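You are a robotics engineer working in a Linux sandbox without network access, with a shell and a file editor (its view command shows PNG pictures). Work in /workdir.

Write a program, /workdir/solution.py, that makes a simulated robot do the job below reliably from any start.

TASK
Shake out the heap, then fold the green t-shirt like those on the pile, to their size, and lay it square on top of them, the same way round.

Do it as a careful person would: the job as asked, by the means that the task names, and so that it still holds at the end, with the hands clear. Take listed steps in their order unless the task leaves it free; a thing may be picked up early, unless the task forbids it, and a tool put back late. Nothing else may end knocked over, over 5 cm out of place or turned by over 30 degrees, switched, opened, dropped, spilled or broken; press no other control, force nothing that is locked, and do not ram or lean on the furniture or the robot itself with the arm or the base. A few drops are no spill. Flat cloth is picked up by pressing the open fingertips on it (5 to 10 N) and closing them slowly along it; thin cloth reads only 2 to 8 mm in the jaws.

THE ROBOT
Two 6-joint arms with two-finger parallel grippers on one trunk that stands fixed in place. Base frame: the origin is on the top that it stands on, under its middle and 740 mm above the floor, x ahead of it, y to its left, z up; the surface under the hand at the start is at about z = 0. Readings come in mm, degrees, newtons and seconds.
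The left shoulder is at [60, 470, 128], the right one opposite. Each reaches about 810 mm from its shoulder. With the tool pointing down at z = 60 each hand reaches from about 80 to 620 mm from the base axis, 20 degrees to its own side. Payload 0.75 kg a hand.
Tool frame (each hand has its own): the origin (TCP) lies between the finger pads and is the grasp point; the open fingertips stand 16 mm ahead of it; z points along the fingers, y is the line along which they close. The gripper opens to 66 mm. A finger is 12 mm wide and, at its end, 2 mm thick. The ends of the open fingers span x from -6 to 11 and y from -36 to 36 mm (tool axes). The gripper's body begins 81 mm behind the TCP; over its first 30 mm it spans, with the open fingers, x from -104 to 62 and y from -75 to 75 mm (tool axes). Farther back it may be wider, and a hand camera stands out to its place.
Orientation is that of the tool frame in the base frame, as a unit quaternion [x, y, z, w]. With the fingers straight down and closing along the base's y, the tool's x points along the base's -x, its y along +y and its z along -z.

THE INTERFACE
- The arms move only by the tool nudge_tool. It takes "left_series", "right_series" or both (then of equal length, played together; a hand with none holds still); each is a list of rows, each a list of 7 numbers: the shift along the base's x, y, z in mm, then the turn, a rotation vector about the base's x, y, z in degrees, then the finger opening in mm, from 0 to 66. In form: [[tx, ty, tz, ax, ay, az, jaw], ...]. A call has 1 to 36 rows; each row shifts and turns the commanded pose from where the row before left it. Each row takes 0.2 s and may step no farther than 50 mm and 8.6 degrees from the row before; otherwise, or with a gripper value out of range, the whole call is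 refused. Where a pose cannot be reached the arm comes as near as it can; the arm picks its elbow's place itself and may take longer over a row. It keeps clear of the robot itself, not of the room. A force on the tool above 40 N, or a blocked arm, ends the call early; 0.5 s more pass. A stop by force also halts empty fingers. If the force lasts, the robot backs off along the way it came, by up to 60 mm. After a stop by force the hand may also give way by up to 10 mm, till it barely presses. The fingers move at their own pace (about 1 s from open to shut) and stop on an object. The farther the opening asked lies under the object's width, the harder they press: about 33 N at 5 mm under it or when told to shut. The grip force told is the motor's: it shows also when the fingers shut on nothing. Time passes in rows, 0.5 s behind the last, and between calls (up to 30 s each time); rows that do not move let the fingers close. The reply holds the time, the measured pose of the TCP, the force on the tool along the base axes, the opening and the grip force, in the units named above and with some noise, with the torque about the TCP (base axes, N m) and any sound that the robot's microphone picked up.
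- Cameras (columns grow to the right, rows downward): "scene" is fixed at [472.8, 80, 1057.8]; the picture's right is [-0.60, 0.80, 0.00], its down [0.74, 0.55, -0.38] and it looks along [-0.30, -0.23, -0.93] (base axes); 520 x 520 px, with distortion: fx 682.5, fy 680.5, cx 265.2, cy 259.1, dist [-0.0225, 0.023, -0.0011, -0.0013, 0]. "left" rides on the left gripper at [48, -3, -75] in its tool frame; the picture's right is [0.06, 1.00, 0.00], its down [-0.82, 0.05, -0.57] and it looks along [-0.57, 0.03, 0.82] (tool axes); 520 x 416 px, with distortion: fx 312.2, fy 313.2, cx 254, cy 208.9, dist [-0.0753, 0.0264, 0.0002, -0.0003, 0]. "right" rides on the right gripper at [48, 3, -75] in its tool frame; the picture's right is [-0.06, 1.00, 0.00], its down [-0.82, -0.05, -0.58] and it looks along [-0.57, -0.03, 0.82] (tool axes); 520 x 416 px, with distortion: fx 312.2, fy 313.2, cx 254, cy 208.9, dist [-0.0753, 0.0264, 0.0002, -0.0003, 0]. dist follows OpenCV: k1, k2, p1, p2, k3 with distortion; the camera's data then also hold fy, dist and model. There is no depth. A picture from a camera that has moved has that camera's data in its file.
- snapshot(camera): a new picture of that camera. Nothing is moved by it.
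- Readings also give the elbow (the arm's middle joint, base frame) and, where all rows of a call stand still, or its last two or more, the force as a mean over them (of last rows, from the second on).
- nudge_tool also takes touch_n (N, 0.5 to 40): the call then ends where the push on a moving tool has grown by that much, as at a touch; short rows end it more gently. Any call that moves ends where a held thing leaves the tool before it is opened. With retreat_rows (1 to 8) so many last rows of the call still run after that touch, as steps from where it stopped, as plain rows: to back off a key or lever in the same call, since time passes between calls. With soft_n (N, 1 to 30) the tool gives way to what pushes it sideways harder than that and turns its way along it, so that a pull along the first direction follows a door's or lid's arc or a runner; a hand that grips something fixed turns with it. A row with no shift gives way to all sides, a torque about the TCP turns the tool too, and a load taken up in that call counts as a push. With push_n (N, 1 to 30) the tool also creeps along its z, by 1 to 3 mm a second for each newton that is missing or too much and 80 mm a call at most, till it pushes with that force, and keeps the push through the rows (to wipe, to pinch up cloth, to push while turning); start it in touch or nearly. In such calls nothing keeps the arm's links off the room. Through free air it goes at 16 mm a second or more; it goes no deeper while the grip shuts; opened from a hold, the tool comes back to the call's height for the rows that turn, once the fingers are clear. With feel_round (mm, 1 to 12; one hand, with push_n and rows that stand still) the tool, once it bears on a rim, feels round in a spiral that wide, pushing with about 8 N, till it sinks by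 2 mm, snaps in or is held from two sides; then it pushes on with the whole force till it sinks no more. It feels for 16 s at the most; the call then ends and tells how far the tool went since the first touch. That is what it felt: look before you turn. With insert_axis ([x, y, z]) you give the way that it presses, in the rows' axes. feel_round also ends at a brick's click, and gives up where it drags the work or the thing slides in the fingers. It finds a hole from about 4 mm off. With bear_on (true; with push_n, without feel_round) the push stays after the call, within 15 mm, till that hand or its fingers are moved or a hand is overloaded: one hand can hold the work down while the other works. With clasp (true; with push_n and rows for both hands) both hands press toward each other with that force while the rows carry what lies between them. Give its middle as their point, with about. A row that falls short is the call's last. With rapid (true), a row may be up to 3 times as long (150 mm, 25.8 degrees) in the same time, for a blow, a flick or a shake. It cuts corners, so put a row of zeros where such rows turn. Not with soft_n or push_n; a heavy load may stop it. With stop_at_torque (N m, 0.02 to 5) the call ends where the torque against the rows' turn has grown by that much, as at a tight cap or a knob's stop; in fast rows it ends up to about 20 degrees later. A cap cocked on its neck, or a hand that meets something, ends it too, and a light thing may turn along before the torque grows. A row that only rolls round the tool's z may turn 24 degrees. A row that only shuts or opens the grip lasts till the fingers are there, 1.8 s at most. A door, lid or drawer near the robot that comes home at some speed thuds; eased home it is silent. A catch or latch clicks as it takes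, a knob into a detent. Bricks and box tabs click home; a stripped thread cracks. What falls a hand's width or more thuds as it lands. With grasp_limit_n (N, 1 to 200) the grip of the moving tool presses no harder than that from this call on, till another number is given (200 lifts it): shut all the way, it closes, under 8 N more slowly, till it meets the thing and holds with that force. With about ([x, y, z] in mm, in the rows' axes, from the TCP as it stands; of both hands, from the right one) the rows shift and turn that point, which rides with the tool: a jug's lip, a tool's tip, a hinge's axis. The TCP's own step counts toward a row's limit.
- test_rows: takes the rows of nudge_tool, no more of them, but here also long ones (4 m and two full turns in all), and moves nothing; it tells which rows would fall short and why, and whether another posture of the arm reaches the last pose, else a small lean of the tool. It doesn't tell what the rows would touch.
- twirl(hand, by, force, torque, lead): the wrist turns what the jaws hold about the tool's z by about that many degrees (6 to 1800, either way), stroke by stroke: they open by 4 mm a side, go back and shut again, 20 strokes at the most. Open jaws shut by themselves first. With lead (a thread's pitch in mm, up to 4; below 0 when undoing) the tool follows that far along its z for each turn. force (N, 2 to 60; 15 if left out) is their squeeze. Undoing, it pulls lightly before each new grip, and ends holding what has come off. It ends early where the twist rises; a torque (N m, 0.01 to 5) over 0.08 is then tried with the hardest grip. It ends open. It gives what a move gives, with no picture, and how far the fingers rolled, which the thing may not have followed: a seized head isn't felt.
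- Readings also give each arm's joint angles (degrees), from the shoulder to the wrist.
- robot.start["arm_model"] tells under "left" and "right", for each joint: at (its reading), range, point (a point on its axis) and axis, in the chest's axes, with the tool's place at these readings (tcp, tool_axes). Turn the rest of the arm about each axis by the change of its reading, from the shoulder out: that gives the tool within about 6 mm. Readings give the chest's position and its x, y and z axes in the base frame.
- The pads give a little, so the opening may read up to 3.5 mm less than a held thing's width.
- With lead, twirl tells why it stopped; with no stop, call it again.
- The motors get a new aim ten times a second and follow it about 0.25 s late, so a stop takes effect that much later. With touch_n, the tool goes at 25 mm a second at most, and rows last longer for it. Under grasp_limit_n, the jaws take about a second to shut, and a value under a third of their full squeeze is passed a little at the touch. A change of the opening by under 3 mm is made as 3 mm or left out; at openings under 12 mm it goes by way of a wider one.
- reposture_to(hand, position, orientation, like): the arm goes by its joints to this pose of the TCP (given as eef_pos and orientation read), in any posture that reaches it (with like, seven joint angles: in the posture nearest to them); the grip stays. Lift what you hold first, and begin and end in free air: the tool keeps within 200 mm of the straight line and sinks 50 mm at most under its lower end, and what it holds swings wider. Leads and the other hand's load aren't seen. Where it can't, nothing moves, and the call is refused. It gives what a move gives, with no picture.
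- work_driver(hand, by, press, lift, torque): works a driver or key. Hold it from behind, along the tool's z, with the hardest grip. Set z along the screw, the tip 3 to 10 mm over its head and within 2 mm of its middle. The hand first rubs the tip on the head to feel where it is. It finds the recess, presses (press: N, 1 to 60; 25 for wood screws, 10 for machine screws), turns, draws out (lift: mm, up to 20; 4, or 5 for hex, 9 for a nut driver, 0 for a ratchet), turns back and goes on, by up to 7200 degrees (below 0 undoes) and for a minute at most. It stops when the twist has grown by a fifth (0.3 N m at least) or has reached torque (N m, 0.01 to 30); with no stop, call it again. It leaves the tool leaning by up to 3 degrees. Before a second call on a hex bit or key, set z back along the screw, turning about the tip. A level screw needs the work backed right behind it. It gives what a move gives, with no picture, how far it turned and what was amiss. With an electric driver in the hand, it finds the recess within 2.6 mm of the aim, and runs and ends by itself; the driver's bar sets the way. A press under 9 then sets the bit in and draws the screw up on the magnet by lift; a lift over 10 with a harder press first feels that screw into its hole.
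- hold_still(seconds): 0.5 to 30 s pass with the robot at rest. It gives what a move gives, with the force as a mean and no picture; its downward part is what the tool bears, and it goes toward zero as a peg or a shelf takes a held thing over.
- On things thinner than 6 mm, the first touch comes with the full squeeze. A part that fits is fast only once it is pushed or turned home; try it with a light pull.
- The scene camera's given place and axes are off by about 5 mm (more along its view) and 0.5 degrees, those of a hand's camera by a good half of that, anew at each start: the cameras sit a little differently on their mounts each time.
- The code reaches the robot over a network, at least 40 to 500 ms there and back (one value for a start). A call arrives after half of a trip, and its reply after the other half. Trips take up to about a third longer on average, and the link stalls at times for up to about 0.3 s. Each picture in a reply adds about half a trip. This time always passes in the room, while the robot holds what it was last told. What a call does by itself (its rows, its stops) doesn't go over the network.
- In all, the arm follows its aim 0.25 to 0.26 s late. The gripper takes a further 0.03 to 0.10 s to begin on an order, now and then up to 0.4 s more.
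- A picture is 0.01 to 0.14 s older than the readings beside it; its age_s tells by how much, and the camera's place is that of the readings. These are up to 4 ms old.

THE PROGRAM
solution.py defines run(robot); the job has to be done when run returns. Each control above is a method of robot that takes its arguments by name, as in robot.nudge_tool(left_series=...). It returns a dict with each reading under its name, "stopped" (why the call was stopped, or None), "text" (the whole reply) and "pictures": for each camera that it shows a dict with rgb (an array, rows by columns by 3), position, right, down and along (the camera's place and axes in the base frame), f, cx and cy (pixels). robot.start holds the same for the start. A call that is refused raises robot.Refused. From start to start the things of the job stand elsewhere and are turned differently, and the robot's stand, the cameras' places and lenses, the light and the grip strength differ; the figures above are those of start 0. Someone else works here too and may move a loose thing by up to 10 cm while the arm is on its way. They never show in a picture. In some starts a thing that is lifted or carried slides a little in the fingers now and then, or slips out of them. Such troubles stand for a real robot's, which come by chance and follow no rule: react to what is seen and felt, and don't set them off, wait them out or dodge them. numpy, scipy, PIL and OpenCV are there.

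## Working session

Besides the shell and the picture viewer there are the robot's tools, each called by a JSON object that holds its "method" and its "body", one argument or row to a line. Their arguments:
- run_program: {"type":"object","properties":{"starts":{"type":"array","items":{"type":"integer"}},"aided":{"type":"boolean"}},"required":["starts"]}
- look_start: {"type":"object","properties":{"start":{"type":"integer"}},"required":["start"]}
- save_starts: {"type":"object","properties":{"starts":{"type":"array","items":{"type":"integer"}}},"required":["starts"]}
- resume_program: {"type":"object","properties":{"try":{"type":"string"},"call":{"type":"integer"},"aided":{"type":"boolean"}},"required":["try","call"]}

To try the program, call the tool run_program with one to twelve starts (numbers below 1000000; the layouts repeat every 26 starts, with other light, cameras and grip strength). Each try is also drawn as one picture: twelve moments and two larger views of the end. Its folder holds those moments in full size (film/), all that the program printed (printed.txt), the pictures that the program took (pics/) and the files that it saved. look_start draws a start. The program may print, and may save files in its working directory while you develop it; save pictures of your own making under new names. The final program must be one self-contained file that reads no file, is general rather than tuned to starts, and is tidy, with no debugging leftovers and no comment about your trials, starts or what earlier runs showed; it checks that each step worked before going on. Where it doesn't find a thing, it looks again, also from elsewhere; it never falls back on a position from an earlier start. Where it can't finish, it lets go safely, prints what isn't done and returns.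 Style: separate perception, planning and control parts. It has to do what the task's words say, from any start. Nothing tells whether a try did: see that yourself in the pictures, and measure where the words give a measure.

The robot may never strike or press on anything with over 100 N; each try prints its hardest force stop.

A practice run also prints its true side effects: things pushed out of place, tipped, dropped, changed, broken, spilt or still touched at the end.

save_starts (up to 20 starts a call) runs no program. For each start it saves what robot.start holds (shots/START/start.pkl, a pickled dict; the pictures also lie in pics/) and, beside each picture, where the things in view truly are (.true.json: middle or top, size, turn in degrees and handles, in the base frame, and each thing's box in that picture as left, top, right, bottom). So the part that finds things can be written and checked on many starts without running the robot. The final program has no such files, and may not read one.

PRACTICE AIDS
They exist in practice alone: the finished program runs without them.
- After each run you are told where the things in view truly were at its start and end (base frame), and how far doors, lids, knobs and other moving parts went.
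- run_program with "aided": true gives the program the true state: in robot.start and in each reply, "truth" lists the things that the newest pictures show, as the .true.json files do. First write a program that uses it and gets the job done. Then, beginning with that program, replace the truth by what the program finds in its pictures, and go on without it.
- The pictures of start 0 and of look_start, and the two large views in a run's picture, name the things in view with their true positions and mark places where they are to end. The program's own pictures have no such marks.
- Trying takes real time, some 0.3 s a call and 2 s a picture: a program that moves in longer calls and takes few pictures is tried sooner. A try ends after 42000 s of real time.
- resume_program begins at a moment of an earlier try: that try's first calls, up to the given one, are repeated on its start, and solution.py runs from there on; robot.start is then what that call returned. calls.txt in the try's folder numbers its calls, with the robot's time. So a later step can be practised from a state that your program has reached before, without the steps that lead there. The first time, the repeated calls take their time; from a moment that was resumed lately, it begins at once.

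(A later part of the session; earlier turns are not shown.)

```bash
cd /workdir && cat src/b_see.py src/d_move.py
```

```text
# ----------------------------------------------------------------------------- perception

CELL = 2.0
MAP_CORNER = np.array([-160.0, -560.0])
MAP_POINTS = MAP_CORNER + CELL * np.stack(np.meshgrid(np.arange(400), np.arange(560)), -1)


def disc(radius):
    size = 2 * int(round(radius / CELL)) + 1
    return cv2.getStructuringElement(cv2.MORPH_ELLIPSE, (size, size))


def grow(mask, radius):
    """Widens a map region, or shrinks it for a negative radius."""
    operation = cv2.dilate if radius > 0 else cv2.erode
    return operation(mask.astype(np.uint8), disc(abs(radius))) > 0


def area(mask):
    return mask.sum() * CELL ** 2


def regions(mask, least):
    """The connected parts of a map region that have at least this area, largest first."""
    _, labels, stats, _ = cv2.connectedComponentsWithStats(mask.astype(np.uint8))
    sizes = stats[1:, cv2.CC_STAT_AREA] * CELL ** 2
    return [labels == i + 1 for i in np.argsort(-sizes) if sizes[i] >= least]


def outline_of(mask):
    contours, _ = cv2.findContours(mask.astype(np.uint8), cv2.RETR_EXTERNAL, cv2.CHAIN_APPROX_NONE)
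    return MAP_CORNER + CELL * max(contours, key=cv2.contourArea)[:, 0]


def region_of(polygon):
    mask = np.zeros(MAP_POINTS.shape[:2], np.uint8)
    cv2.fillPoly(mask, [np.round((polygon - MAP_CORNER) / CELL).astype(np.int32)], 1)
    return mask > 0


def sample(layer, points):
    cells = (np.asarray(points, float).reshape(-1, 2) - MAP_CORNER) / CELL
    return map_coordinates(layer.astype(np.float32, copy=False), cells.T[::-1], order=1, mode="nearest")


def is_green(rgb):
    r, g, b = np.moveaxis(rgb.astype(np.float32), -1, 0)
    rest = (r + b) / 2
    return ((g - rest) > 0.11 * (g + rest + 15)) & (g > r)


def yellowness(rgb):
    r, g, b = np.moveaxis(rgb.astype(np.float32), -1, 0)
    return (np.minimum(r, g) - b) / (r + g + b + 30)


def behind_fingers(u, v):
    """Whether the open fingers hide these normalised points of a hand camera's picture."""
    return (v > -0.29 + 0.28 * (abs(u) - 0.3)) & (abs(u) > 0.26 + 0.26 * (v + 0.25))


class Camera:
    """A picture and where it was taken from."""

    def __init__(self, picture, on_hand):
        self.rgb, self.on_hand = np.asarray(picture["rgb"]), on_hand
        self.position = np.array(picture["position"], float)
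        self.axes = np.array([picture[k] for k in ("right", "down", "along")], float)
        self.focal = np.array([picture["f"], picture.get("fy", picture["f"])], float)
        self.centre = np.array([picture["cx"], picture["cy"]], float)
        self.distortion = np.array(picture.get("dist", [0] * 5), float)

    def top_view(self, height):
        """The picture laid on the map at this height, and which cells it shows."""
        local = (at(MAP_POINTS, height) - self.position) @ self.axes.T
        depth = np.maximum(local[..., 2], 1e-3)
        u, v = np.clip(local[..., 0] / depth, -2, 2), np.clip(local[..., 1] / depth, -2, 2)
        k1, k2, p1, p2, k3 = self.distortion
        r2 = u * u + v * v
        gain = 1 + r2 * (k1 + r2 * (k2 + r2 * k3))
        bent = np.stack([u * gain + 2 * p1 * u * v + p2 * (r2 + 2 * u * u),
                         v * gain + 2 * p2 * u * v + p1 * (r2 + 2 * v * v)], -1)
        pixels = (self.centre + self.focal * bent).astype(np.float32)
        shown = ((pixels > 1) & (pixels < np.array(self.rgb.shape[1::-1]) - 2)).all(-1) & (r2 < 2)
        if self.on_hand:
            shown &= ~behind_fingers(u, v) & (norm(MAP_POINTS - self.position[:2]) < 2 * (self.position[2] - height))
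        return cv2.remap(self.rgb, pixels, None, cv2.INTER_LINEAR), shown

    def cloth_edge_rays(self):
        """Directions to points on the edges of green cloth."""
        green = is_green(cv2.GaussianBlur(self.rgb, (0, 0), 1.2)).astype(np.uint8)
        green = cv2.morphologyEx(cv2.morphologyEx(green, cv2.MORPH_OPEN, np.ones((3, 3))), cv2.MORPH_CLOSE, np.ones((9, 9)))
        contours, _ = cv2.findContours(green, cv2.RETR_LIST, cv2.CHAIN_APPROX_NONE)
        pixels = np.vstack([np.zeros((1, 2))] + [c[::3, 0] for c in contours if cv2.contourArea(c) > 1500])
        matrix = np.array([[self.focal[0], 0, self.centre[0]], [0, self.focal[1], self.centre[1]], [0, 0, 1]])
        flat = cv2.undistortPoints(pixels[:, None], matrix, self.distortion)[:, 0]
        inside = ((pixels > 5) & (pixels < np.array(self.rgb.shape[1::-1]) - 6)).all(-1)
        return at(flat[inside & ~behind_fingers(1.08 * flat[:, 0], flat[:, 1] + 0.02)], 1.0) @ self.axes


class TopView:
    """What pictures show of one level, on the map."""

    def __init__(self, camera, height=2.0):
        self.height = height
        self.rgb, shown = camera.top_view(height)
        self.green = grow(grow(is_green(self.rgb) & shown, -2), 2)
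        light = self.rgb.mean(-1)
        bare = shown & ~self.green
        self.table_light = np.percentile(light[bare], 60) if bare.any() else 255.0
        self.seen = shown & ~grow(grow(bare & (light < 0.42 * self.table_light), -4), 6)

    def fill_from(self, other):
        new = other.seen & ~grow(self.seen, -6)
        self.rgb[new], self.green[new] = other.rgb[new], other.green[new]
        self.seen |= new

    def edge_distance(self):
        """Distance to the edge of the green, negative inside."""
        inside = self.green.astype(np.uint8)
        distance = cv2.distanceTransform(1 - inside, cv2.DIST_L2, 5) - cv2.distanceTransform(inside, cv2.DIST_L2, 5)
        return cv2.GaussianBlur(distance * CELL, (0, 0), 1)


def find_star(view, within):
    """The middle of the print's yellow star, if it shows in this region."""
    yellow = cv2.GaussianBlur(yellowness(view.rgb), (0, 0), 1.5) * within
    return MAP_POINTS[regions(yellow > 0.7 * yellow.max(), 0)[0]].mean(0) if yellow.max() > 0.1 else None


class Cloth:
    """One green thing in a top view: its region, outline and print."""

    def __init__(self, view, green):
        self.view = view
        closed = region_of(outline_of(grow(grow(green, 34), -34)))
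        self.print = np.zeros_like(green)
        light = view.rgb.mean(-1)
        for gap in regions(closed & ~green & view.seen, 500):
            rim = grow(gap, 4) & ~gap
            if green[rim].mean() > 0.68 and np.percentile(light[gap], 60) > 0.9 * view.table_light:
                self.print |= gap
        self.star = find_star(view, grow(closed, -6))
        self.outline = outline_of(green | grow(self.print, 2))
        self.mask = region_of(self.outline)
        self.centre = MAP_POINTS[self.mask].mean(0)
        self.hidden = MAP_POINTS[grow(self.mask, 8) & ~self.mask & ~view.seen]

    def extreme(self, towards, near=None, within=np.inf):
        """The point of the outline that lies farthest in a direction, if need be near a place."""
        points = self.outline
        if near is not None:
            distance = norm(points - near)
            points = points[distance <= max(within, distance.min() + 10)]
        reach = points @ towards
        return points[reach > reach.max() - 1.5].mean(0)

    def edge(self, frame, along, side):
        """How far the cloth reaches to one side of the frame's axis, at this distance along it."""
        local = frame.local(self.outline)
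        miss = abs(local[:, 0] - along)
        miss[side * local[:, 1] < side * frame.local(self.centre)[1]] = np.inf
        return (side * local[miss < miss.min() + 6, 1]).max()

    def inward(self, point, radius=36):
        """The direction from a point of the outline into the cloth."""
        nearby = MAP_POINTS[self.mask]
        return unit(nearby[norm(nearby - point) < radius].mean(0) - point)

    def tips(self):
        """The corners of the outline and how sharp they are (0 to 1)."""
        kernel = disc(22).astype(np.float32)
        cover = sample(cv2.filter2D(self.mask.astype(np.float32), -1, kernel / kernel.sum()), self.outline)
        found = []
        for i in np.argsort(cover):
            if cover[i] < 0.47 and all(norm(self.outline[i] - p) > 30 for p, _ in found):
                found.append((self.outline[i], min(1.0, (0.53 - cover[i]) / 0.25)))
        return found

    def tip_near(self, place):
        return min(self.tips(), key=lambda tip: norm(tip[0] - place) - 40 * tip[1])[0]

    def diagonal(self):
        """The two sharp corners that lie farthest apart."""
        pair = max(itertools.combinations(self.tips(), 2), key=lambda p: norm(p[0][0] - p[1][0]) + 40 * (p[0][1] + p[1][1]))
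        return [point for point, _ in pair]


def local_offset(camera, view, focus, expected):
    """Where the view has the cloth's edges near the focus less where a hand camera has them, and how many agree."""
    rays = camera.cloth_edge_rays()
    rays = rays[rays[:, 2] < -0.5 * norm(rays)]
    points = (camera.position + rays * ((view.height - camera.position[2]) / rays[:, 2:]))[:, :2] + expected
    points = points[sample(grow(view.seen, -4), points) > 0.5]
    distance = norm(points - focus)
    if np.count_nonzero(distance < 70) < 8:
        return expected, 0.0
    weight = np.exp(-((distance - distance.min()) / 32) ** 2)
    weight /= weight.sum()
    shifts = np.array(list(itertools.product(np.arange(-39, 40, 1.5), repeat=2)))
    errors = abs(sample(view.edge_distance(), points + shifts[:, None]).reshape(len(shifts), -1))
    best = np.argmin(np.log1p((errors / 2.5) ** 2) @ weight + (norm(shifts) / 26) ** 2)
    return expected + shifts[best], (errors[best] < 5) @ weight


def register(camera, tip, view, focus):
    """Corrects a hand camera's pose so that the cloth's edges in its picture match the view.

    Returns where the fingertips are on the map less where they are read, and the share of the
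    edges near the focus that agree.
    """
    rays = camera.cloth_edge_rays()
    rays = rays[rays[:, 2] < -0.45 * norm(rays)]
    distance, seen = view.edge_distance(), grow(view.seen, -8)

    def pose(change):
        turn = Rotation.from_rotvec(change[3:], degrees=True).as_matrix()
        return tip + change[:3] + turn @ (camera.position - tip), turn

    def ground(change, rays):
        position, turn = pose(change)
        turned = rays @ turn.T
        return (position + turned * ((view.height - position[2]) / turned[:, 2:]))[:, :2]

    points = ground(np.zeros(6), rays)
    scope = max(170.0, camera.position[2])
    usable = (norm(points - focus) < scope) & (sample(seen, points) > 0.5)
    rays, points = rays[usable], points[usable]
    if len(rays) < 12:
        return None, 0.0
    weight = np.exp(-norm(points - focus) / (0.4 * scope)) + 0.05
    weight *= 60 / weight.sum()
    spread = np.array([14, 14, 5, 3.5, 3.5, 3.5])

    def misfit(change):
        error = sample(distance, ground(change, rays)) / 2.5
        return np.r_[np.sign(error) * np.sqrt(weight * np.log1p(error ** 2)), change / spread]

    shifts = np.array(list(itertools.product(range(-36, 37, 4), repeat=2)), float)
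    errors = sample(distance, points + shifts[:, None]).reshape(len(shifts), -1)
    coarse = np.minimum(abs(errors), 14) @ weight + 0.04 * norm(shifts) ** 2
    starts = [np.zeros(6), np.r_[shifts[np.argmin(coarse)], 0, 0, 0, 0]]
    best = min((least_squares(misfit, s + 0.01, x_scale=spread, diff_step=None, max_nfev=40) for s in starts),
               key=lambda result: result.cost).x
    agreement = (abs(sample(distance, ground(best, rays))) < 6) @ weight / weight.sum()
    camera.position, turn = pose(best)
    camera.axes = camera.axes @ turn.T
    return best[:3], agreement


class Lie:
    """How the shirt lies: the flat pattern in a frame, with the part beyond one line folded over."""

    NO_FOLD = 600.0

    def __init__(self, x, y, angle, fold_angle=0.0, fold_at=NO_FOLD, match=0.0):
        self.numbers = np.array([x, y, angle, fold_angle, fold_at], float)
        self.frame, self.match = Frame((x, y), angle), match
        self.normal, self.fold_at = direction(fold_angle), fold_at

    def beyond(self, points):
        """How far points of the pattern lie beyond the fold."""
        return (np.asarray(points, float) - (215, 0)) @ self.normal - self.fold_at

    def place(self, points):
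        """Where points of the pattern lie on the table."""
        return self.frame.world(points - 2 * np.maximum(self.beyond(points), 0)[..., None] * self.normal)

    def layers(self):
        """The outlines of the part that lies flat and of the part that is folded over."""
        depth = self.beyond(PATTERN)
        parts = ([], [])
        for p, q, d, e in zip(PATTERN, np.roll(PATTERN, -1, 0), depth, np.roll(depth, -1)):
            parts[int(d > 0)].append(p)
            if (d > 0) != (e > 0):
                for part in parts:
                    part.append(p + (q - p) * d / (d - e))
        return [self.place(np.array(part)) for part in parts if part]

    def cover(self, corner, cell, shape):
        mask = np.zeros(shape, np.uint8)
        for layer in self.layers():
            cv2.fillPoly(mask, [np.round((layer - corner) / cell * 16).astype(np.int32)], 1, shift=4)
        return mask > 0


def radial_profile(points, centre):
    """The reach of a region from its centre in each of 72 directions."""
    offset = points - centre
    profile = np.zeros(72)
    np.maximum.at(profile, np.round(heading(offset.T) / 5).astype(int) % 72, norm(offset))
    return profile


class PatternMatcher:
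    """Finds the lie of the shirt that explains an outline best."""

    def __init__(self):
        self.folds = [(0.0, Lie.NO_FOLD)] + list(itertools.product(range(0, 360, 15), range(0, 181, 20)))
        centres, profiles = [], []
        for fold in self.folds:
            points = np.argwhere(Lie(0, 0, 0, *fold).cover((-300, -500), 6, (170, 170)))[:, ::-1] * 6 + (-300, -500)
            centres.append(points.mean(0))
            profiles.append(radial_profile(points, centres[-1]))
        self.centres, self.profiles = np.array(centres), np.array(profiles)

    @staticmethod
    def refine(cloth, guess, folded=True):
        cell, corner = 3.0, cloth.centre - 360
        target = np.zeros((240, 240), np.uint8)
        cv2.fillPoly(target, [np.round((cloth.outline - corner) / cell * 16).astype(np.int32)], 1, shift=4)
        target = target > 0

        def overlap(lie):
            cover = lie.cover(corner, cell, target.shape)
            return np.count_nonzero(cover & target) / np.count_nonzero(cover | target)

        def cost(numbers):
            lie = Lie(*numbers)
            star_error = 0 if cloth.star is None else max(0, norm(lie.place(STAR) - cloth.star) - 30)
            return min(star_error, 120) / 800 - overlap(lie)

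        count = 5 if folded else 3
        first = guess.numbers[:count]
        simplex = np.vstack([first, first + np.diag([12, 12, 4, 5, 12][:count])])
        result = minimize(cost, first, method="Nelder-Mead",
                          options=dict(initial_simplex=simplex, xatol=0.5, fatol=3e-4, maxfev=260))
        return Lie(*result.x, match=-result.fun)

    def search(self, cloth):
        """The best lies with one fold, best first, and the best one without."""
        seen = radial_profile(MAP_POINTS[cloth.mask], cloth.centre)
        turns = np.array([np.roll(seen, -k) for k in range(72)])
        error = abs(self.profiles[:, None] - turns).mean(-1)

        def guess(fold, turn):
            origin = cloth.centre - Frame((0, 0), 5 * turn).world(self.centres[fold])
            return Lie(*origin, 5 * turn, *self.folds[fold])

        guesses = []
        for fold, turn in zip(*np.unravel_index(np.argsort(error, axis=None)[:400], error.shape)):
            lie = guess(fold, turn)
            if len(guesses) < 8 and all(norm(lie.place(PATTERN) - g.place(PATTERN)).mean() > 70 for g in guesses):
                guesses.append(lie)
        folded = sorted((self.refine(cloth, g) for g in guesses), key=lambda lie: -lie.match)
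        return folded, self.refine(cloth, guess(0, np.argmin(error[0])), folded=False)



# ----------------------------------------------------------------------------- control

OPEN, EMPTY, PRESS, RELEASE = 66.0, 1.0, 7.0, 12.0


class Hands:
    """Moves the hands and keeps track of what they were last told."""

    def __init__(self, robot, planner):
        self.robot, self.planner, self.reading = robot, planner, robot.start
        self.aim = {hand: self.pose(hand) for hand in HANDS}
        self.jaw = {hand: OPEN for hand in HANDS}

    def pose(self, hand):
        axes = Rotation.from_quat([self.reading[hand + "_orientation"]]).as_matrix()
        return poses_of(self.reading[hand + "_eef_pos"] + TIP * axes[:, :, 2], axes)[0]

    def holds(self, hand):
        return self.jaw[hand] == 0 and self.reading[hand + "_grip_width"] > EMPTY

    def camera(self, name):
        return Camera(self.robot.snapshot(camera=name)["pictures"][name], name in HANDS)

    def play(self, poses, **options):
        """Sends one row for each pose; raises Setback if the robot stops on the way."""
        for first in range(0, max(map(len, poses.values())), 36):
            series = {}
            for hand in poses:
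                part = np.vstack([self.aim[hand], poses[hand][first:first + 36]])
                axes = axes_of(part)
                turns = Rotation.from_matrix(axes[1:] @ np.swapaxes(axes[:-1], 1, 2)).as_rotvec(degrees=True)
                shifts = np.diff(part[:, :3] - TIP * axes[:, :, 2], axis=0)
                series[hand + "_series"] = np.c_[shifts, turns, np.full(len(shifts), self.jaw[hand])].tolist()
                self.aim[hand] = part[-1]
            self.reading = self.robot.nudge_tool(**series, **options)
            if self.reading["stopped"] or "out of reach" in self.reading["text"]:
                self.aim.update({hand: self.pose(hand) for hand in poses})
                raise Setback(self.reading["stopped"] or "a pose was out of reach")

    def move(self, waypoints, step=44.0, **options):
        """Goes through the waypoints together, by this many mm a row at most."""
        ways = {hand: np.vstack([self.aim[hand], way]) for hand, way in waypoints.items()}
        lengths = []
        for way in ways.values():
            way[:, 3] = np.unwrap(way[:, 3], period=360)
            axes = Rotation.from_matrix(axes_of(way))
            lengths += [norm(np.diff(way[:, :3], axis=0)) / step, np.degrees((axes[1:] * axes[:-1].inv()).magnitude()) / 7.5]
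        clock = np.r_[0, np.cumsum(np.max(lengths, axis=0) + 1e-6)]
        ticks = np.linspace(0, clock[-1], int(clock[-1]) + 2)[1:]
        self.play({hand: np.transpose([np.interp(ticks, clock, c) for c in way.T]) for hand, way in ways.items()}, **options)

    def settle(self, goals):
        """Makes up for what the soft joints leave the fingertips short of their goals."""
        errors = {hand: goal[:2] - self.pose(hand)[:2] for hand, goal in goals.items()}
        if max(map(norm, errors.values())) > 3:
            self.move({hand: shifted(self.aim[hand], np.clip(error, -12, 12)) for hand, error in errors.items()})

    def travel(self, goals):
        """Takes the empty hands to these poses, one after the other if need be."""
        goals = {h: goal for h, goal in goals.items() if norm(goal[:3] - self.aim[h][:3]) > 1
                 or norm(wrap(goal[3:] - self.aim[h][3:])) > 1}
        self.jaw.update({hand: OPEN for hand in goals})
        while goals:
            choices = [goals] + [{hand: goal} for hand, goal in goals.items() if len(goals) > 1]
            route = next(filter(None, (self.planner.route(self.aim, choice) for choice in choices)), None)
            if route is None:
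                raise Setback("there is no free way for the hands")
            self.move(route)
            goals = {hand: goal for hand, goal in goals.items() if hand not in route}

    def rest(self, **others):
        """Takes the hands out of the scene camera's view, but for those that are given another pose."""
        self.travel({hand: others.get(hand, self.planner.rest(hand)) for hand in HANDS})

    def work_jaws(self, jaws, rows=1, **options):
        self.jaw.update(jaws)
        self.play({hand: np.tile(self.aim[hand], (rows, 1)) for hand in jaws}, **options)

    def press(self, jaws):
        """Lets the open fingertips sink until they bear on the cloth."""
        for _ in range(4):
            before = {hand: self.pose(hand)[2] for hand in jaws}
            self.work_jaws(jaws, rows=2, push_n=PRESS)
            if all(self.reading[h + "_ft_force"][2] > PRESS or before[h] - self.pose(h)[2] < 1 for h in jaws):
                return

    def touch(self, poses, jaws):
        """Sets the open fingertips down at these poses and presses them on."""
        goals = {hand: shifted(pose, (0, 0, 3) - 7 * axes_of(pose)[0, :, 2]) for hand, pose in poses.items()}
        self.jaw.update(jaws)
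        self.move({hand: [shifted(goal, (0, 0, 25)), goal] for hand, goal in goals.items()}, step=14)
        self.settle(goals)
        self.press(jaws)

    def ease(self, hands):
        """Takes note of how far pressing has moved the fingertips."""
        for hand in hands:
            pointing = axes_of(self.aim[hand])[0, :, 2]
            self.aim[hand] = shifted(self.aim[hand], pointing * ((self.pose(hand) - self.aim[hand])[:3] @ pointing))

    def pinch(self, poses, holds):
        """Shuts the fingertips on the cloth; again farther in after a miss, or farther out if they caught too much."""
        depths = dict.fromkeys(poses, 0)
        for attempt in range(4):
            self.touch({hand: shifted(poses[hand], depth * holds[hand].inward) for hand, depth in depths.items()},
                       {hand: holds[hand].jaw for hand in depths})
            self.work_jaws(dict.fromkeys(depths, 0), push_n=PRESS)
            self.ease(depths)
            overfull = [hand for hand in depths if self.reading[hand + "_grip_width"] > holds[hand].thickest]
            depths = {hand: depth + (-7 if hand in overfull else 6) for hand, depth in depths.items()
                      if hand in overfull or not self.holds(hand)}
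            if not depths:
                return
            if overfull:
                self.work_jaws({hand: holds[hand].jaw for hand in overfull})
        raise Setback("the fingers did not get the cloth")

    def carry(self, waypoints, step=30.0):
        self.move(waypoints, step)
        if not all(map(self.holds, waypoints)):
            raise Setback("the cloth slipped out of the fingers")

    def shake(self, times):
        stroke = np.array([-1, -1, 0, 0] * times)[:, None] * (0, 0, SHAKE_DEPTH, 0, 0, 0)
        self.play({hand: self.aim[hand] + stroke for hand in HANDS}, rapid=True)

    def let_go(self, retreats):
        self.work_jaws({hand: self.reading[hand + "_grip_width"] + RELEASE for hand in retreats})
        self.move(retreats, step=20)

    def get_clear(self):
        """Sets down whatever is still held, opens the fingers and raises them off the cloth."""
        for hand in filter(self.holds, HANDS):
            low = np.tile(self.aim[hand], (12, 1))
            low[:, 2] = np.linspace(low[0, 2], min(low[0, 2], 40), len(low))
            slack = self.planner.slack(hand, low)[0]
            with suppress(Setback):
                self.move({hand: low[np.logical_and.accumulate(slack >= min(slack[0], 0))]})
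        for hand in HANDS:
            if self.jaw[hand] == 0:
                with suppress(Setback):
                    self.work_jaws({hand: 30})
            if self.aim[hand][2] < APPROACH:
                homeward = unit(self.planner.arms[hand].shoulder[:2] - self.aim[hand][:2])
                raised = [shifted(self.aim[hand], at(back * homeward, APPROACH - self.aim[hand][2])) for back in (0, 20, 50)]
                with suppress(Setback):
                    self.move({hand: max(raised, key=lambda pose: min(self.planner.slack(hand, pose)[0][0], 20))})
```

```bash
cd /workdir && cat src/dev.py tools/make.py tools/fake.py tools/story.py tools/all.py tools/crop.py tools/fin.py tools/ed.py tools/lib.py
```

```text
# ============================ development only
import time as _time, json as _json, traceback as _tb
_log=open('log.txt','w'); _t0=_time.time(); _S={'n':0,'truth':[]}
def log(*a): print(*a,file=_log,flush=True)
def _I(v): return np.round(np.array(v,float)).astype(int).tolist()
class _Robot:
    def __init__(s,r): s.r=r; s.start=r.start; s.Refused=r.Refused; s.keep(r.start)
    def keep(s,l):
        for t in l.get('truth') or []:
            k=t['name']+('top' if t['name'].startswith('folded') and t['centre'][2]>30 else ''); _S[k]=t
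        return l
    def nudge_tool(s,**k):
        l=s.keep(s.r.nudge_tool(**k)); _S['n']+=1
        for ln in l['text'].split('\n'):
            if not any(k in ln.split(':')[0] for k in('clock','eef','orient','ft_','grip_w','finger_f','joint angles','joints allow','elbow','chest','mean force','so far')): log('     !',ln[:200])
        return l
    def snapshot(s,**k): _S['n']+=1; return s.keep(s.r.snapshot(**k))
def _tee():
    t=_S.get('green t-shirt')
    if t:
        K=np.array(t['corners'])[:,:2]
        log('     tee own',_I(t['own_corners']),'neck',_I(t['neck']),'open',t['lies_open'],'top',t['top_z'],'corners',_I(K),'sides',_I(norm(K-np.roll(K,1,0))))
def _pile():
    t=_S.get('folded green t-shirttop')
    return (_I(t['centre'][:2]),wrap(t['yaw']+90)) if t else None
def _wrap(cls,name,after=None,before=None):
    f=getattr(cls,name) if cls else globals()[name]
    def g(*a,**k):
        if before: before(*a,**k)
        t=_time.process_time()
        try: r=f(*a,**k)
        except (Setback,GiveUp) as e:
            if not getattr(e,'told',0): log('SETBACK in',name,':',e); e.told=1
            raise
        _S['cpu']=_time.process_time()-t
        if after: after(r,*a,**k)
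        return r
    if cls: setattr(cls,name,g)
    else: globals()[name]=g
def _show(tag):
    def f(r,s,*a,**k):
        l=s.reading; o='%s #%d t%.1f w%.0f'%(tag,_S['n'],l['clock'],_time.time()-_t0)
        for h in (a[0] if a and isinstance(a[0],dict) else HANDS): o+=' | %s %s c%s F%s w%.1f'%(h[0],_I(s.pose(h)[:3]),_I(np.r_[s.aim[h][:3],wrap(s.aim[h][3:])]),_I(l[h+'_ft_force']),l[h+'_grip_width'])
        log(o.replace(', ',','))
    return f
for _n in('let_go','carry','shake','settle','press'): _wrap(Hands,_n,_show(_n))
_wrap(Hands,'work_jaws',lambda r,s,j,**k: _show('  shut')(r,s,j) if min(j.values())==0 else None)
_wrap(Hands,'play'); _wrap(Hands,'travel'); _wrap(Job,'take'); _wrap(Eyes,'offset'); _wrap(Eyes,'from_above')
_wrap(None,'register',lambda r,c,tip,v,f,*a,**k: log('  register #%d'%_S['n'],_I(tip),None if r[0] is None else _I(r[0]),'agree %.2f cpu %.1f'%(r[1],_S['cpu'])))
_wrap(None,'local_offset',lambda r,c,v,f,e: log('  offset #%d'%_S['n'],_I(f),_I(r[0]),'exp',_I(e),'agree %.2f'%r[1],_I(_S['green t-shirt']['neck']) if 'green t-shirt' in _S else ''))
_wrap(Planner,'carry',lambda r,s,holds: log('  plan cost %.1f cpu %.1f'%(r[0],_S['cpu']),*[(h[0],_I(np.r_[w[2,:2],wrap(w[2,3:])]),_I(np.r_[w[-2,:2],wrap(w[-2,3:])])) for h,w in r[1].items()]))
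_wrap(Options,'__init__',lambda r,s,p,h,hold: [log('    blocked',h,i,_I(s.poses[i,0,:3]),_I((FORBIDDEN-c.min())/100)) for i,c in enumerate(s.costs) if c.min()>=FORBIDDEN])
_wrap(Eyes,'find_shirt',lambda r,s,*a: (log('LOOK #%d'%_S['n'],'centre',_I(r.centre),'area',_I(area(r.mask)),'print',_I(area(r.print)),'star',None if r.star is None else _I(r.star)),_tee()))
_wrap(Eyes,'measure_pile',lambda r,*a: log('PILE #%d'%_S['n'],r and (_I(r[1].origin),round(r[1].angle,1),_I(r[1].size),'star',_I(r[1].local(r[0].star))),'true',_pile()))
_wrap(Eyes,'locate_pile',lambda r,*a: log('PILE close',_I(r.origin),round(r.angle,1),'true',_pile()))
_rf=PatternMatcher.refine
def _refine(*a,**k):
    r=_rf(*a,**k); log('  lie',_I(r.numbers),'%.2f'%r.match); return r
PatternMatcher.refine=staticmethod(_refine)
for _n in [n for n in list(globals()) if n.startswith('plan_')]:
    _wrap(None,_n,before=lambda *a,_n=_n,**k: log(_n.upper(),*[(_I(x.origin),round(x.angle,1),_I(getattr(x,'size',0))) if isinstance(x,Frame) else _I(x) for x in a if not isinstance(x,(Cloth,Lie,str,Hang,Hold,dict)) and not (isinstance(x,list) and isinstance(x[0],Hold))]))
_run=run
def run(robot):
    if _KEYS:
        p=robot.start['pictures']; k=p['left']['f']*7+p['scene']['f']+3*p['scene']['position'][0]
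        v=_KEYS[min(_KEYS,key=lambda q:abs(q-k))]; log('VARIANT',v); exec(v,globals())
    r=_Robot(robot)
    try: _run(r)
    except Exception as e: log(_tb.format_exc()); print('CRASH',repr(e)[:150])
    r.snapshot(camera='scene'); log('END #%d'%_S['n'],'pile',_pile()); _tee()
"""make.py final | make.py [start='python statements' ...] : builds solution.py (with logging unless final)"""
import sys,pickle,glob
src=''.join(open(f).read() for f in sorted(glob.glob('/workdir/src/?_*.py')))
if sys.argv[1:]!=['final']:
    K={}
    for a in sys.argv[1:]:
        s,v=a.split('=',1); p=pickle.load(open(f'/workdir/shots/{s}/start.pkl','rb'))['pictures']
        K[round(float(p['left']['f']*7+p['scene']['f']+3*p['scene']['position'][0]),1)]=v
    assert len(K)==len(sys.argv)-1
    src+=''.join(open(f).read() for f in glob.glob('/workdir/src/exp.py'))+open('/workdir/src/dev.py').read()+f'_KEYS={K!r}\n'; print([int(a.split('=')[0]) for a in sys.argv[1:]])
open('/workdir/solution.py','w').write(src)
"""fake.py starts...: kinematic stand-in with drawn pictures and an ideal cloth, to catch errors before a real try"""
import sys,json,pickle,numpy as np,os,time,cv2
from scipy.spatial.transform import Rotation as Rot
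from geo import project
class Fake:
    class Refused(Exception): pass
    def __init__(s,st,G):
        s.G=G; s.start=pickle.load(open(f'/workdir/shots/{st}/start.pkl','rb')); T={}; s.rng=np.random.default_rng(st+int(os.environ.get('SEED',0))*1000)
        for k in range(st%26,46,26):
          for c in ['scene','left','right']:
            for t in json.load(open(f'/workdir/shots/{k}/pics/000_{c}.true.json'))['things']:
                key=t['name']+('top' if t['name'].startswith('folded') and t['centre'][2]>30 else '')
                if k==st or key not in T: T[key]=t
        s.T=T; s.start['truth']=list(T.values()); s.l=dict(s.start); s.l['text']='clock: 0'; s.mount={}
        for h in('left','right'):
            R=Rot.from_quat(s.l[h+'_orientation']).as_matrix(); p=s.start['pictures'][h]
            s.mount[h]=((np.array(p['position'])-s.l[h+'_eef_pos'])@R,np.array([p[k] for k in('right','down','along')])@R)
        t=T['green t-shirt']; a,b=np.array(t['own_corners'])[2:,:2]; F=G['Frame']((a+b)/2,G['heading'](a-b))
        s.polys=[F.world([(125,0),(60,40),(30,75),(-30,75),(-60,40),(-125,0),(-60,-40),(0,-60),(60,-40)])]; s.marks=[]; s.z=3
        p=T['folded green t-shirttop']; s.pile=G['Frame'](p['centre'][:2],p['yaw']+90); s.B=p['centre'][1]<0; s.shakes=0; s.worst=99; s.gap=99; s.sides=0
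        for n in [n for n in G if n.startswith('plan_') and n!='plan_lay_down']:
            def g(*a,_f=G[n],_n=n,**k): s.op=(_n,a); return _f(*a,**k)
            G[n]=g
        J=G['Job'].__init__
        def init(j,r): J(j,r); s.job=j
        G['Job'].__init__=init
    def apply(s):
        n,a=s.op; G=s.G; Lie=G['Lie']; s.marks=[]; N=lambda *v: s.rng.normal(size=len(v))*v*float(os.environ.get('NOISE',1))
        if n=='plan_shake_out':
            g=a[1]; s.shakes+=1; s.lie=L=Lie(*(np.r_[g.world((a[2].way_down[-1][0]-260,0)),g.angle]+N(8,10,3)),0,60); s.polys=L.layers()
            if s.B and s.shakes<3: s.marks=[(L.frame.world([(190,40),(190,-40),(262,-20),(262,20)]),(250,250,250))]
            else: s.marks=[(L.place(np.array([(338,7),(338,-7),(352,-7),(352,7.)])),(240,215,40))]
        elif n=='plan_open_collar': s.lie=Lie(*(s.lie.numbers[:3]+N(3,3,1))); s.polys=s.lie.layers()
        elif n=='plan_pull_hem': s.lie=L=Lie(*a[2].origin,0,*s.lie.numbers[3:]); s.polys=s.lie.layers(); s.marks=[(L.place(np.array([(338,7),(338,-7),(352,-7),(352,7.)])),(240,215,40))]*int(L.fold_at<300)
        elif n=='plan_side_fold':
            s.sides+=1; g=a[1]; s.lie=Lie(*(np.r_[g.origin,g.angle]+N(3,4,1)),90*a[2],95); s.polys=s.lie.layers()
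            if s.sides>1: s.polys=[s.lie.frame.world([(0,95),(403,95),(430,55),(419,0),(430,-55),(403,-95),(0,-95)])]
        elif n=='plan_cross_fold': s.polys=[s.lie.frame.world([(208,95),(403,95),(430,55),(419,0),(430,-55),(403,-95),(208,-95)])]
        elif n=='plan_stacking': s.polys=[]
    def nudge_tool(s,**k):
        s.l=dict(s.l); B={}; done=False; G=s.G
        for h in('left','right'):
            rows=k.get(h+'_series'); P=[]
            def pose():
                R=Rot.from_quat([s.l[h+'_orientation']]).as_matrix(); return G['poses_of'](s.l[h+'_eef_pos']+16*R[:,:,2],R)[0]
            if rows:
                assert len(rows)<=36; f=3 if k.get('rapid') else 1; n=len(rows)
                for r in rows:
                    assert np.linalg.norm(r[:3])<=50*f and np.linalg.norm(r[3:6])<=8.6*f and 0<=r[6]<=66,r
                    done|=s.l[h+'_grip_width']==3 and r[6]>3
                    s.l[h+'_eef_pos']=list(np.array(s.l[h+'_eef_pos'])+r[:3]); s.l[h+'_orientation']=list((Rot.from_rotvec(r[3:6],degrees=True)*Rot.from_quat(s.l[h+'_orientation'])).as_quat()); s.l[h+'_grip_width']=max(r[6],3); P.append(pose())
            m,B[h]=s.job.planner.slack(h,P or [pose()])
            if rows and s.l['clock']>0:
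                s.worst=min(s.worst,m.min())
                if m.min()<-5: G['log']('FAKE slack',h,m.min().round(),np.round(P[m.argmin()]))
        g=G['gaps'](B['left'],B['right']).min(); s.gap=min(s.gap,g)
        if g<5: G['log']('FAKE gap',g)
        if done: s.apply()
        if hasattr(s,'op') and s.op[0]=='plan_push': s.pile.origin=s.pile.origin+s.op[1][2]; s.op=('pushed',)
        s.l['clock']+=.2*n+.5
        return s.l
    def snapshot(s,camera):
        p=dict(s.start['pictures'][camera]); at=s.G['at']
        if camera!='scene':
            R=Rot.from_quat(s.l[camera+'_orientation']).as_matrix(); o,A=s.mount[camera]
            p['position']=s.l[camera+'_eef_pos']+R@o; p['right'],p['down'],p['along']=A@R.T
        H,W=p['rgb'].shape[:2]; uv=np.stack(np.meshgrid(np.arange(W),np.arange(H)),-1).astype(float)
        n=cv2.undistortPoints(uv.reshape(-1,1,2),np.array([[p['f'],0,p['cx']],[0,p['fy'],p['cy']],[0,0,1]]),np.array(p['dist'],float)).reshape(H,W,2)
        ray=at(n,1.)@np.array([p[k] for k in('right','down','along')]); im=np.full((H,W,3),185,np.uint8); o=np.array(p['position']); g=(50,110,60)
        for z,items in((s.z,[(q,g) for q in s.polys]+s.marks),(50,[(s.pile.world([(-114,95),(90,95),(114,50),(104,0),(114,-50),(90,-95),(-114,-95)]),g),(s.pile.world([(-70,38),(25,0),(-70,-38)]),(250,250,250)),(s.pile.world([(22,7),(36,7),(36,-7),(22,-7)]),(240,215,40))])):
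            tex=np.zeros((1400,1400,3),np.uint8)
            for q,c in items: cv2.fillPoly(tex,[np.round(q+700).astype(np.int32)],c)
            w=(o[:2]+ray[...,:2]*((z-o[2])/np.minimum(ray[...,2:],-1e-3))+700).astype(np.float32); L=cv2.remap(tex,w,None,cv2.INTER_NEAREST); m=L.any(-1); im[m]=L[m]
        if camera!='scene': im[s.G['behind_fingers'](n[...,0]*.95,n[...,1]-.02)]=25
        p['rgb']=im
        return {'pictures':{camera:p}}
if __name__=='__main__':
    for st in sys.argv[1:]:
        os.makedirs('/tmp/fk/'+st,exist_ok=True); os.chdir('/tmp/fk/'+st)
        G={'__name__':'__main__'}; exec(compile(open('/workdir/solution.py').read(),'/workdir/solution.py','exec'),G)
        t=time.time()
        try: r=Fake(int(st),G)
        except KeyError as e: print(st,'no truth',e); continue
        G['run'](r)
        print(st,'t %.0f cpu %.0f slack %.0f gap %.0f'%(r.l['clock'],time.time()-t,r.worst,r.gap),r.op[0] if hasattr(r,'op') else '',[l.strip()[:90] for l in open('log.txt') if 'SETBACK' in l or 'FAKE' in l][:3],flush=True)
"""story.py run [starts]: one line per start with the ops and setbacks"""
import sys,glob,re
run=sys.argv[1]
for d in ([f'/workdir/runs/{run}_start{s}' for s in sys.argv[2:]] or sorted(glob.glob(f'/workdir/runs/{run}_start*'),key=lambda d:int(re.findall(r'start(\d+)',d)[0]))):
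    o=[]
    for l in open(d+'/log.txt'):
        if l.startswith('PLAN_'): o.append(l.split()[0][5:].lower())
        if 'SETBACK' in l: o.append('!['+l.split(':',1)[1].strip()[:62]+']')
        if 'Error' in l: o.append(l.strip())
    print(d.split('start')[1],' '.join(o))
"""all.py N mm run first starts...: the looks (scene pictures) of each start from the first on, packed"""
import sys,glob
from geo import *
n=int(sys.argv[1]); mm=float(sys.argv[2]); run=sys.argv[3]; sl=slice(*[int(x) if x else None for x in sys.argv[4].split(':')]); ims=[]
for st in sys.argv[5:]:
    prev=None
    for f in sorted(glob.glob(f'/workdir/runs/{run}_start{st}/pics/*scene.png'))[sl]:
        im=topdown(loadpic(f),z=4,xr=(20,560),yr=(-200,350) if int(st)%26 in(1,7,8,15,19,21) else (-360,190),mm=mm,grid=False)
        g=im[...,1].astype(int)>im[...,2]*1.2
        if prev is not None and (g^prev).mean()<.004: continue
        prev=g; cv2.putText(im,'%s %s'%(st,f.split('/')[-1][:3]),(3,14),0,0.5,(0,0,255),1); ims.append(im)
cv2.imwrite('/workdir/view/a.png',sheet(ims,n))
"""crop.py N mm run start:pic ...: rectified pictures of the workplace with a grid"""
import sys,glob
from geo import *
n=int(sys.argv[1]); mm=float(sys.argv[2]); run=sys.argv[3]; ims=[]
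for a in sys.argv[4:]:
    st,ks=a.split(':')
    for k in ks.split(','):
        f=sorted(glob.glob(f'/workdir/runs/{run}_start{st}/pics/{int(k):03d}_*.png'))[-1]
        im=topdown(loadpic(f),z=4,xr=(30,540),yr=(-200,340) if int(st)%26 in(1,7,8,15,19,21) else (-350,190),mm=mm)
        cv2.putText(im,'%s %s'%(st,k),(23,28),0,0.5,(0,0,255),1); ims.append(im)
cv2.imwrite('/workdir/view/a.png',sheet(ims,n))
"""fin.py N mm run starts: the last hand picture of the pile, rectified, pile's axis up, with its true outline"""
import sys,glob,re
from geo import *
n=int(sys.argv[1]); mm=float(sys.argv[2]); run=sys.argv[3]; ims=[]
for st in sys.argv[4:]:
    d=f'/workdir/runs/{run}_start{st}'; t=open(d+'/log.txt').read(); x,y,a=map(float,re.search(r'PILE #\d+ \(\[(-?\d+), (-?\d+)\], (-?[\d.]+)',t).groups())
    f=sorted(glob.glob(d+'/pics/*_[lr]*.png'))[-1]; p=loadpic(f); u=np.array([np.cos(np.radians(a)),np.sin(np.radians(a))]); v=np.array([-u[1],u[0]])
    A,B=np.meshgrid(np.arange(180,-160,-mm),np.arange(150,-150,-mm),indexing='ij'); P=np.array([x,y])+A[...,None]*u+B[...,None]*v
    uv=project(p,np.dstack([P,A*0+55])).astype(np.float32); im=cv2.remap(p['rgb'][:,:,::-1].copy(),uv[...,0],uv[...,1],cv2.INTER_CUBIC)
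    cv2.rectangle(im,(int(55.5/mm),int(65.5/mm)),(int(244.5/mm),int(294.5/mm)),(0,0,255),1); cv2.putText(im,st,(3,14),0,0.5,(0,0,255),1); ims.append(im)
cv2.imwrite('/workdir/view/b.png',sheet(ims,n))
def sub(f,a,b):
    f='/workdir/src/'+f; s=open(f).read(); assert s.count(a)==1,(f,s.count(a),a[:60]); open(f,'w').write(s.replace(a,b))
def cut(f,a,b,new=''):
    f='/workdir/src/'+f; s=open(f).read(); i=s.index(a); j=s.index(b,i+1) if b else len(s); open(f,'w').write(s[:i]+new+s[j:])
import glob,pickle
exec(''.join(open(f).read() for f in sorted(glob.glob('/workdir/src/?_*.py'))))
def planner(st=0): return Planner(pickle.load(open(f'/workdir/shots/{st}/start.pkl','rb')))
```

View /workdir/start0/pics/000_scene.png

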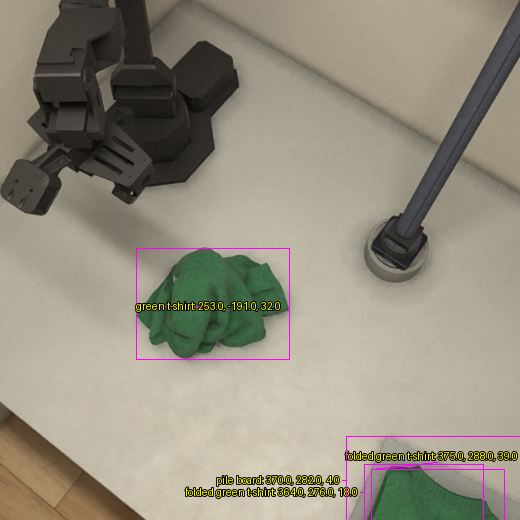

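```bash
cd /workdir && ls runs/015_start3 runs/015_start3/pics | head -60; grep -c . runs/015_start3/log.txt; python3 -c "
import json
print(json.dumps(json.load(open('shots/0/pics/000_scene.true.json')),indent=0).replace('\n',' ')[:3500])"
```

```text
runs/015_start3:
calls.txt
film
film.png
log.txt
pics
printed.txt
solution.py

runs/015_start3/pics:
000_left.json
000_left.png
000_right.json
000_right.png
000_scene.json
000_scene.png
002_scene.json
002_scene.png
004_left.json
004_left.png
007_left.json
007_left.png
009_left.json
009_left.png
012_scene.json
012_scene.png
016_left.json
016_left.png
017_right.json
017_right.png
035_scene.json
035_scene.png
056_scene.json
056_scene.png
059_left.json
059_left.png
061_right.json
061_right.png
075_scene.json
075_scene.png
079_right.json
079_right.png
080_left.json
080_left.png
090_scene.json
090_scene.png
094_left.json
094_left.png
095_right.json
095_right.png
107_scene.json
107_scene.png
110_left.json
110_left.png
111_right.json
111_right.png
125_scene.json
125_scene.png
128_left.json
128_left.png
101
{ "time_s": 0.0, "things": [ { "name": "green t-shirt", "centre": [ 253.0, -191.0, 32.0 ], "corners": [ [ 361.0, -224.0, 4.0 ], [ 186.0, -83.0, 8.0 ], [ 148.0, -165.0, 2.0 ], [ 340.0, -277.0, 3.0 ] ], "top_z": 111.0, "own_corners": [ [ 330.0, -173.0, 1.0 ], [ 260.0, -194.0, 1.0 ], [ 187.0, -102.0, 1.0 ], [ 320.0, -257.0, 1.0 ] ], "lies_open": 0.2, "neck": [ 167.0, -183.0, 5.0 ], "box": [ 136, 248, 289, 359 ] }, { "name": "folded green t-shirt", "centre": [ 375.0, 288.0, 39.0 ], "size": [ 189.0, 229.0, 21.0 ], "yaw": 100.0, "tilt": 0, "foot_top_z": [ 29.0, 50.0 ], "box": [ 371, 469, 504, 525 ] }, { "name": "folded green t-shirt", "centre": [ 364.0, 276.0, 18.0 ], "size": [ 189.0, 229.0, 21.0 ], "yaw": 98.0, "tilt": 0, "foot_top_z":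 [ 6.0, 30.0 ], "box": [ 364, 464, 483, 525 ] }, { "name": "pile board", "centre": [ 370.0, 282.0, 4.0 ], "size": [ 220.0, 260.0, 8.0 ], "yaw": 99.0, "tilt": 0, "foot_top_z": [ 0.0, 8.0 ], "box": [ 346, 436, 524, 525 ] } ] }
```

```bash
cd /workdir/tools && export OMP_NUM_THREADS=1 && python3 make.py 2='pass' 5='STACK_END=1' 12='HEM_RISE=.75;SLEEVE_RISE=1.3;CROSS_SLACK=5' 17='STACK_END=1;SWEEP=10' 23='STACK_LEAN=.8;HEM_SLACK=-5;SLEEVE_SLACK=12' 24='pass' 9='STACK_END=1;HEM_RISE=.75;CROSS_SLACK=5' 14='pass' 20='STACK_JAW=56;STACK_INSET=(28,22)' 7='pass' 15='STACK_END=1' 4='CROSS_SLACK=0;STACK_RIDGE=0;STACK_INSET=(15,28)' && (timeout 500 python3 fake.py 5 24 > /tmp/a.txt 2>&1 & timeout 500 python3 fake.py 15 14 > /tmp/b.txt 2>&1; wait; cat /tmp/a.txt /tmp/b.txt)
```

```text
[2, 5, 12, 17, 23, 24, 9, 14, 20, 7, 15, 4]
5 t 127 cpu 23 slack -2 gap 38 plan_stacking []
Not done: the shirt lies out of reach
24 t 67 cpu 16 slack 0 gap 36 plan_side_fold ['SETBACK in take : the shirt lies out of reach']
15 t 222 cpu 39 slack -32 gap 35 pushed ['FAKE slack right -32.0 [ 188. -416.    8.   86.    0.  -44.]', 'FAKE slack right -32.0 [ 188. -416.    8.   86.    0.  -44.]', 'FAKE slack right -32.0 [ 187. -414.   10.   86.    0.  -44.]']
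14 t 161 cpu 33 slack -12 gap 42 pushed ['FAKE slack left -12.0 [315. 449.  12. -67.  -0. -11.]', 'FAKE slack left -6.0 [318. 356.  35. -67.  -0. -11.]', 'FAKE slack left -12.0 [364.  94.  12. -67.  -0. -11.]']
```

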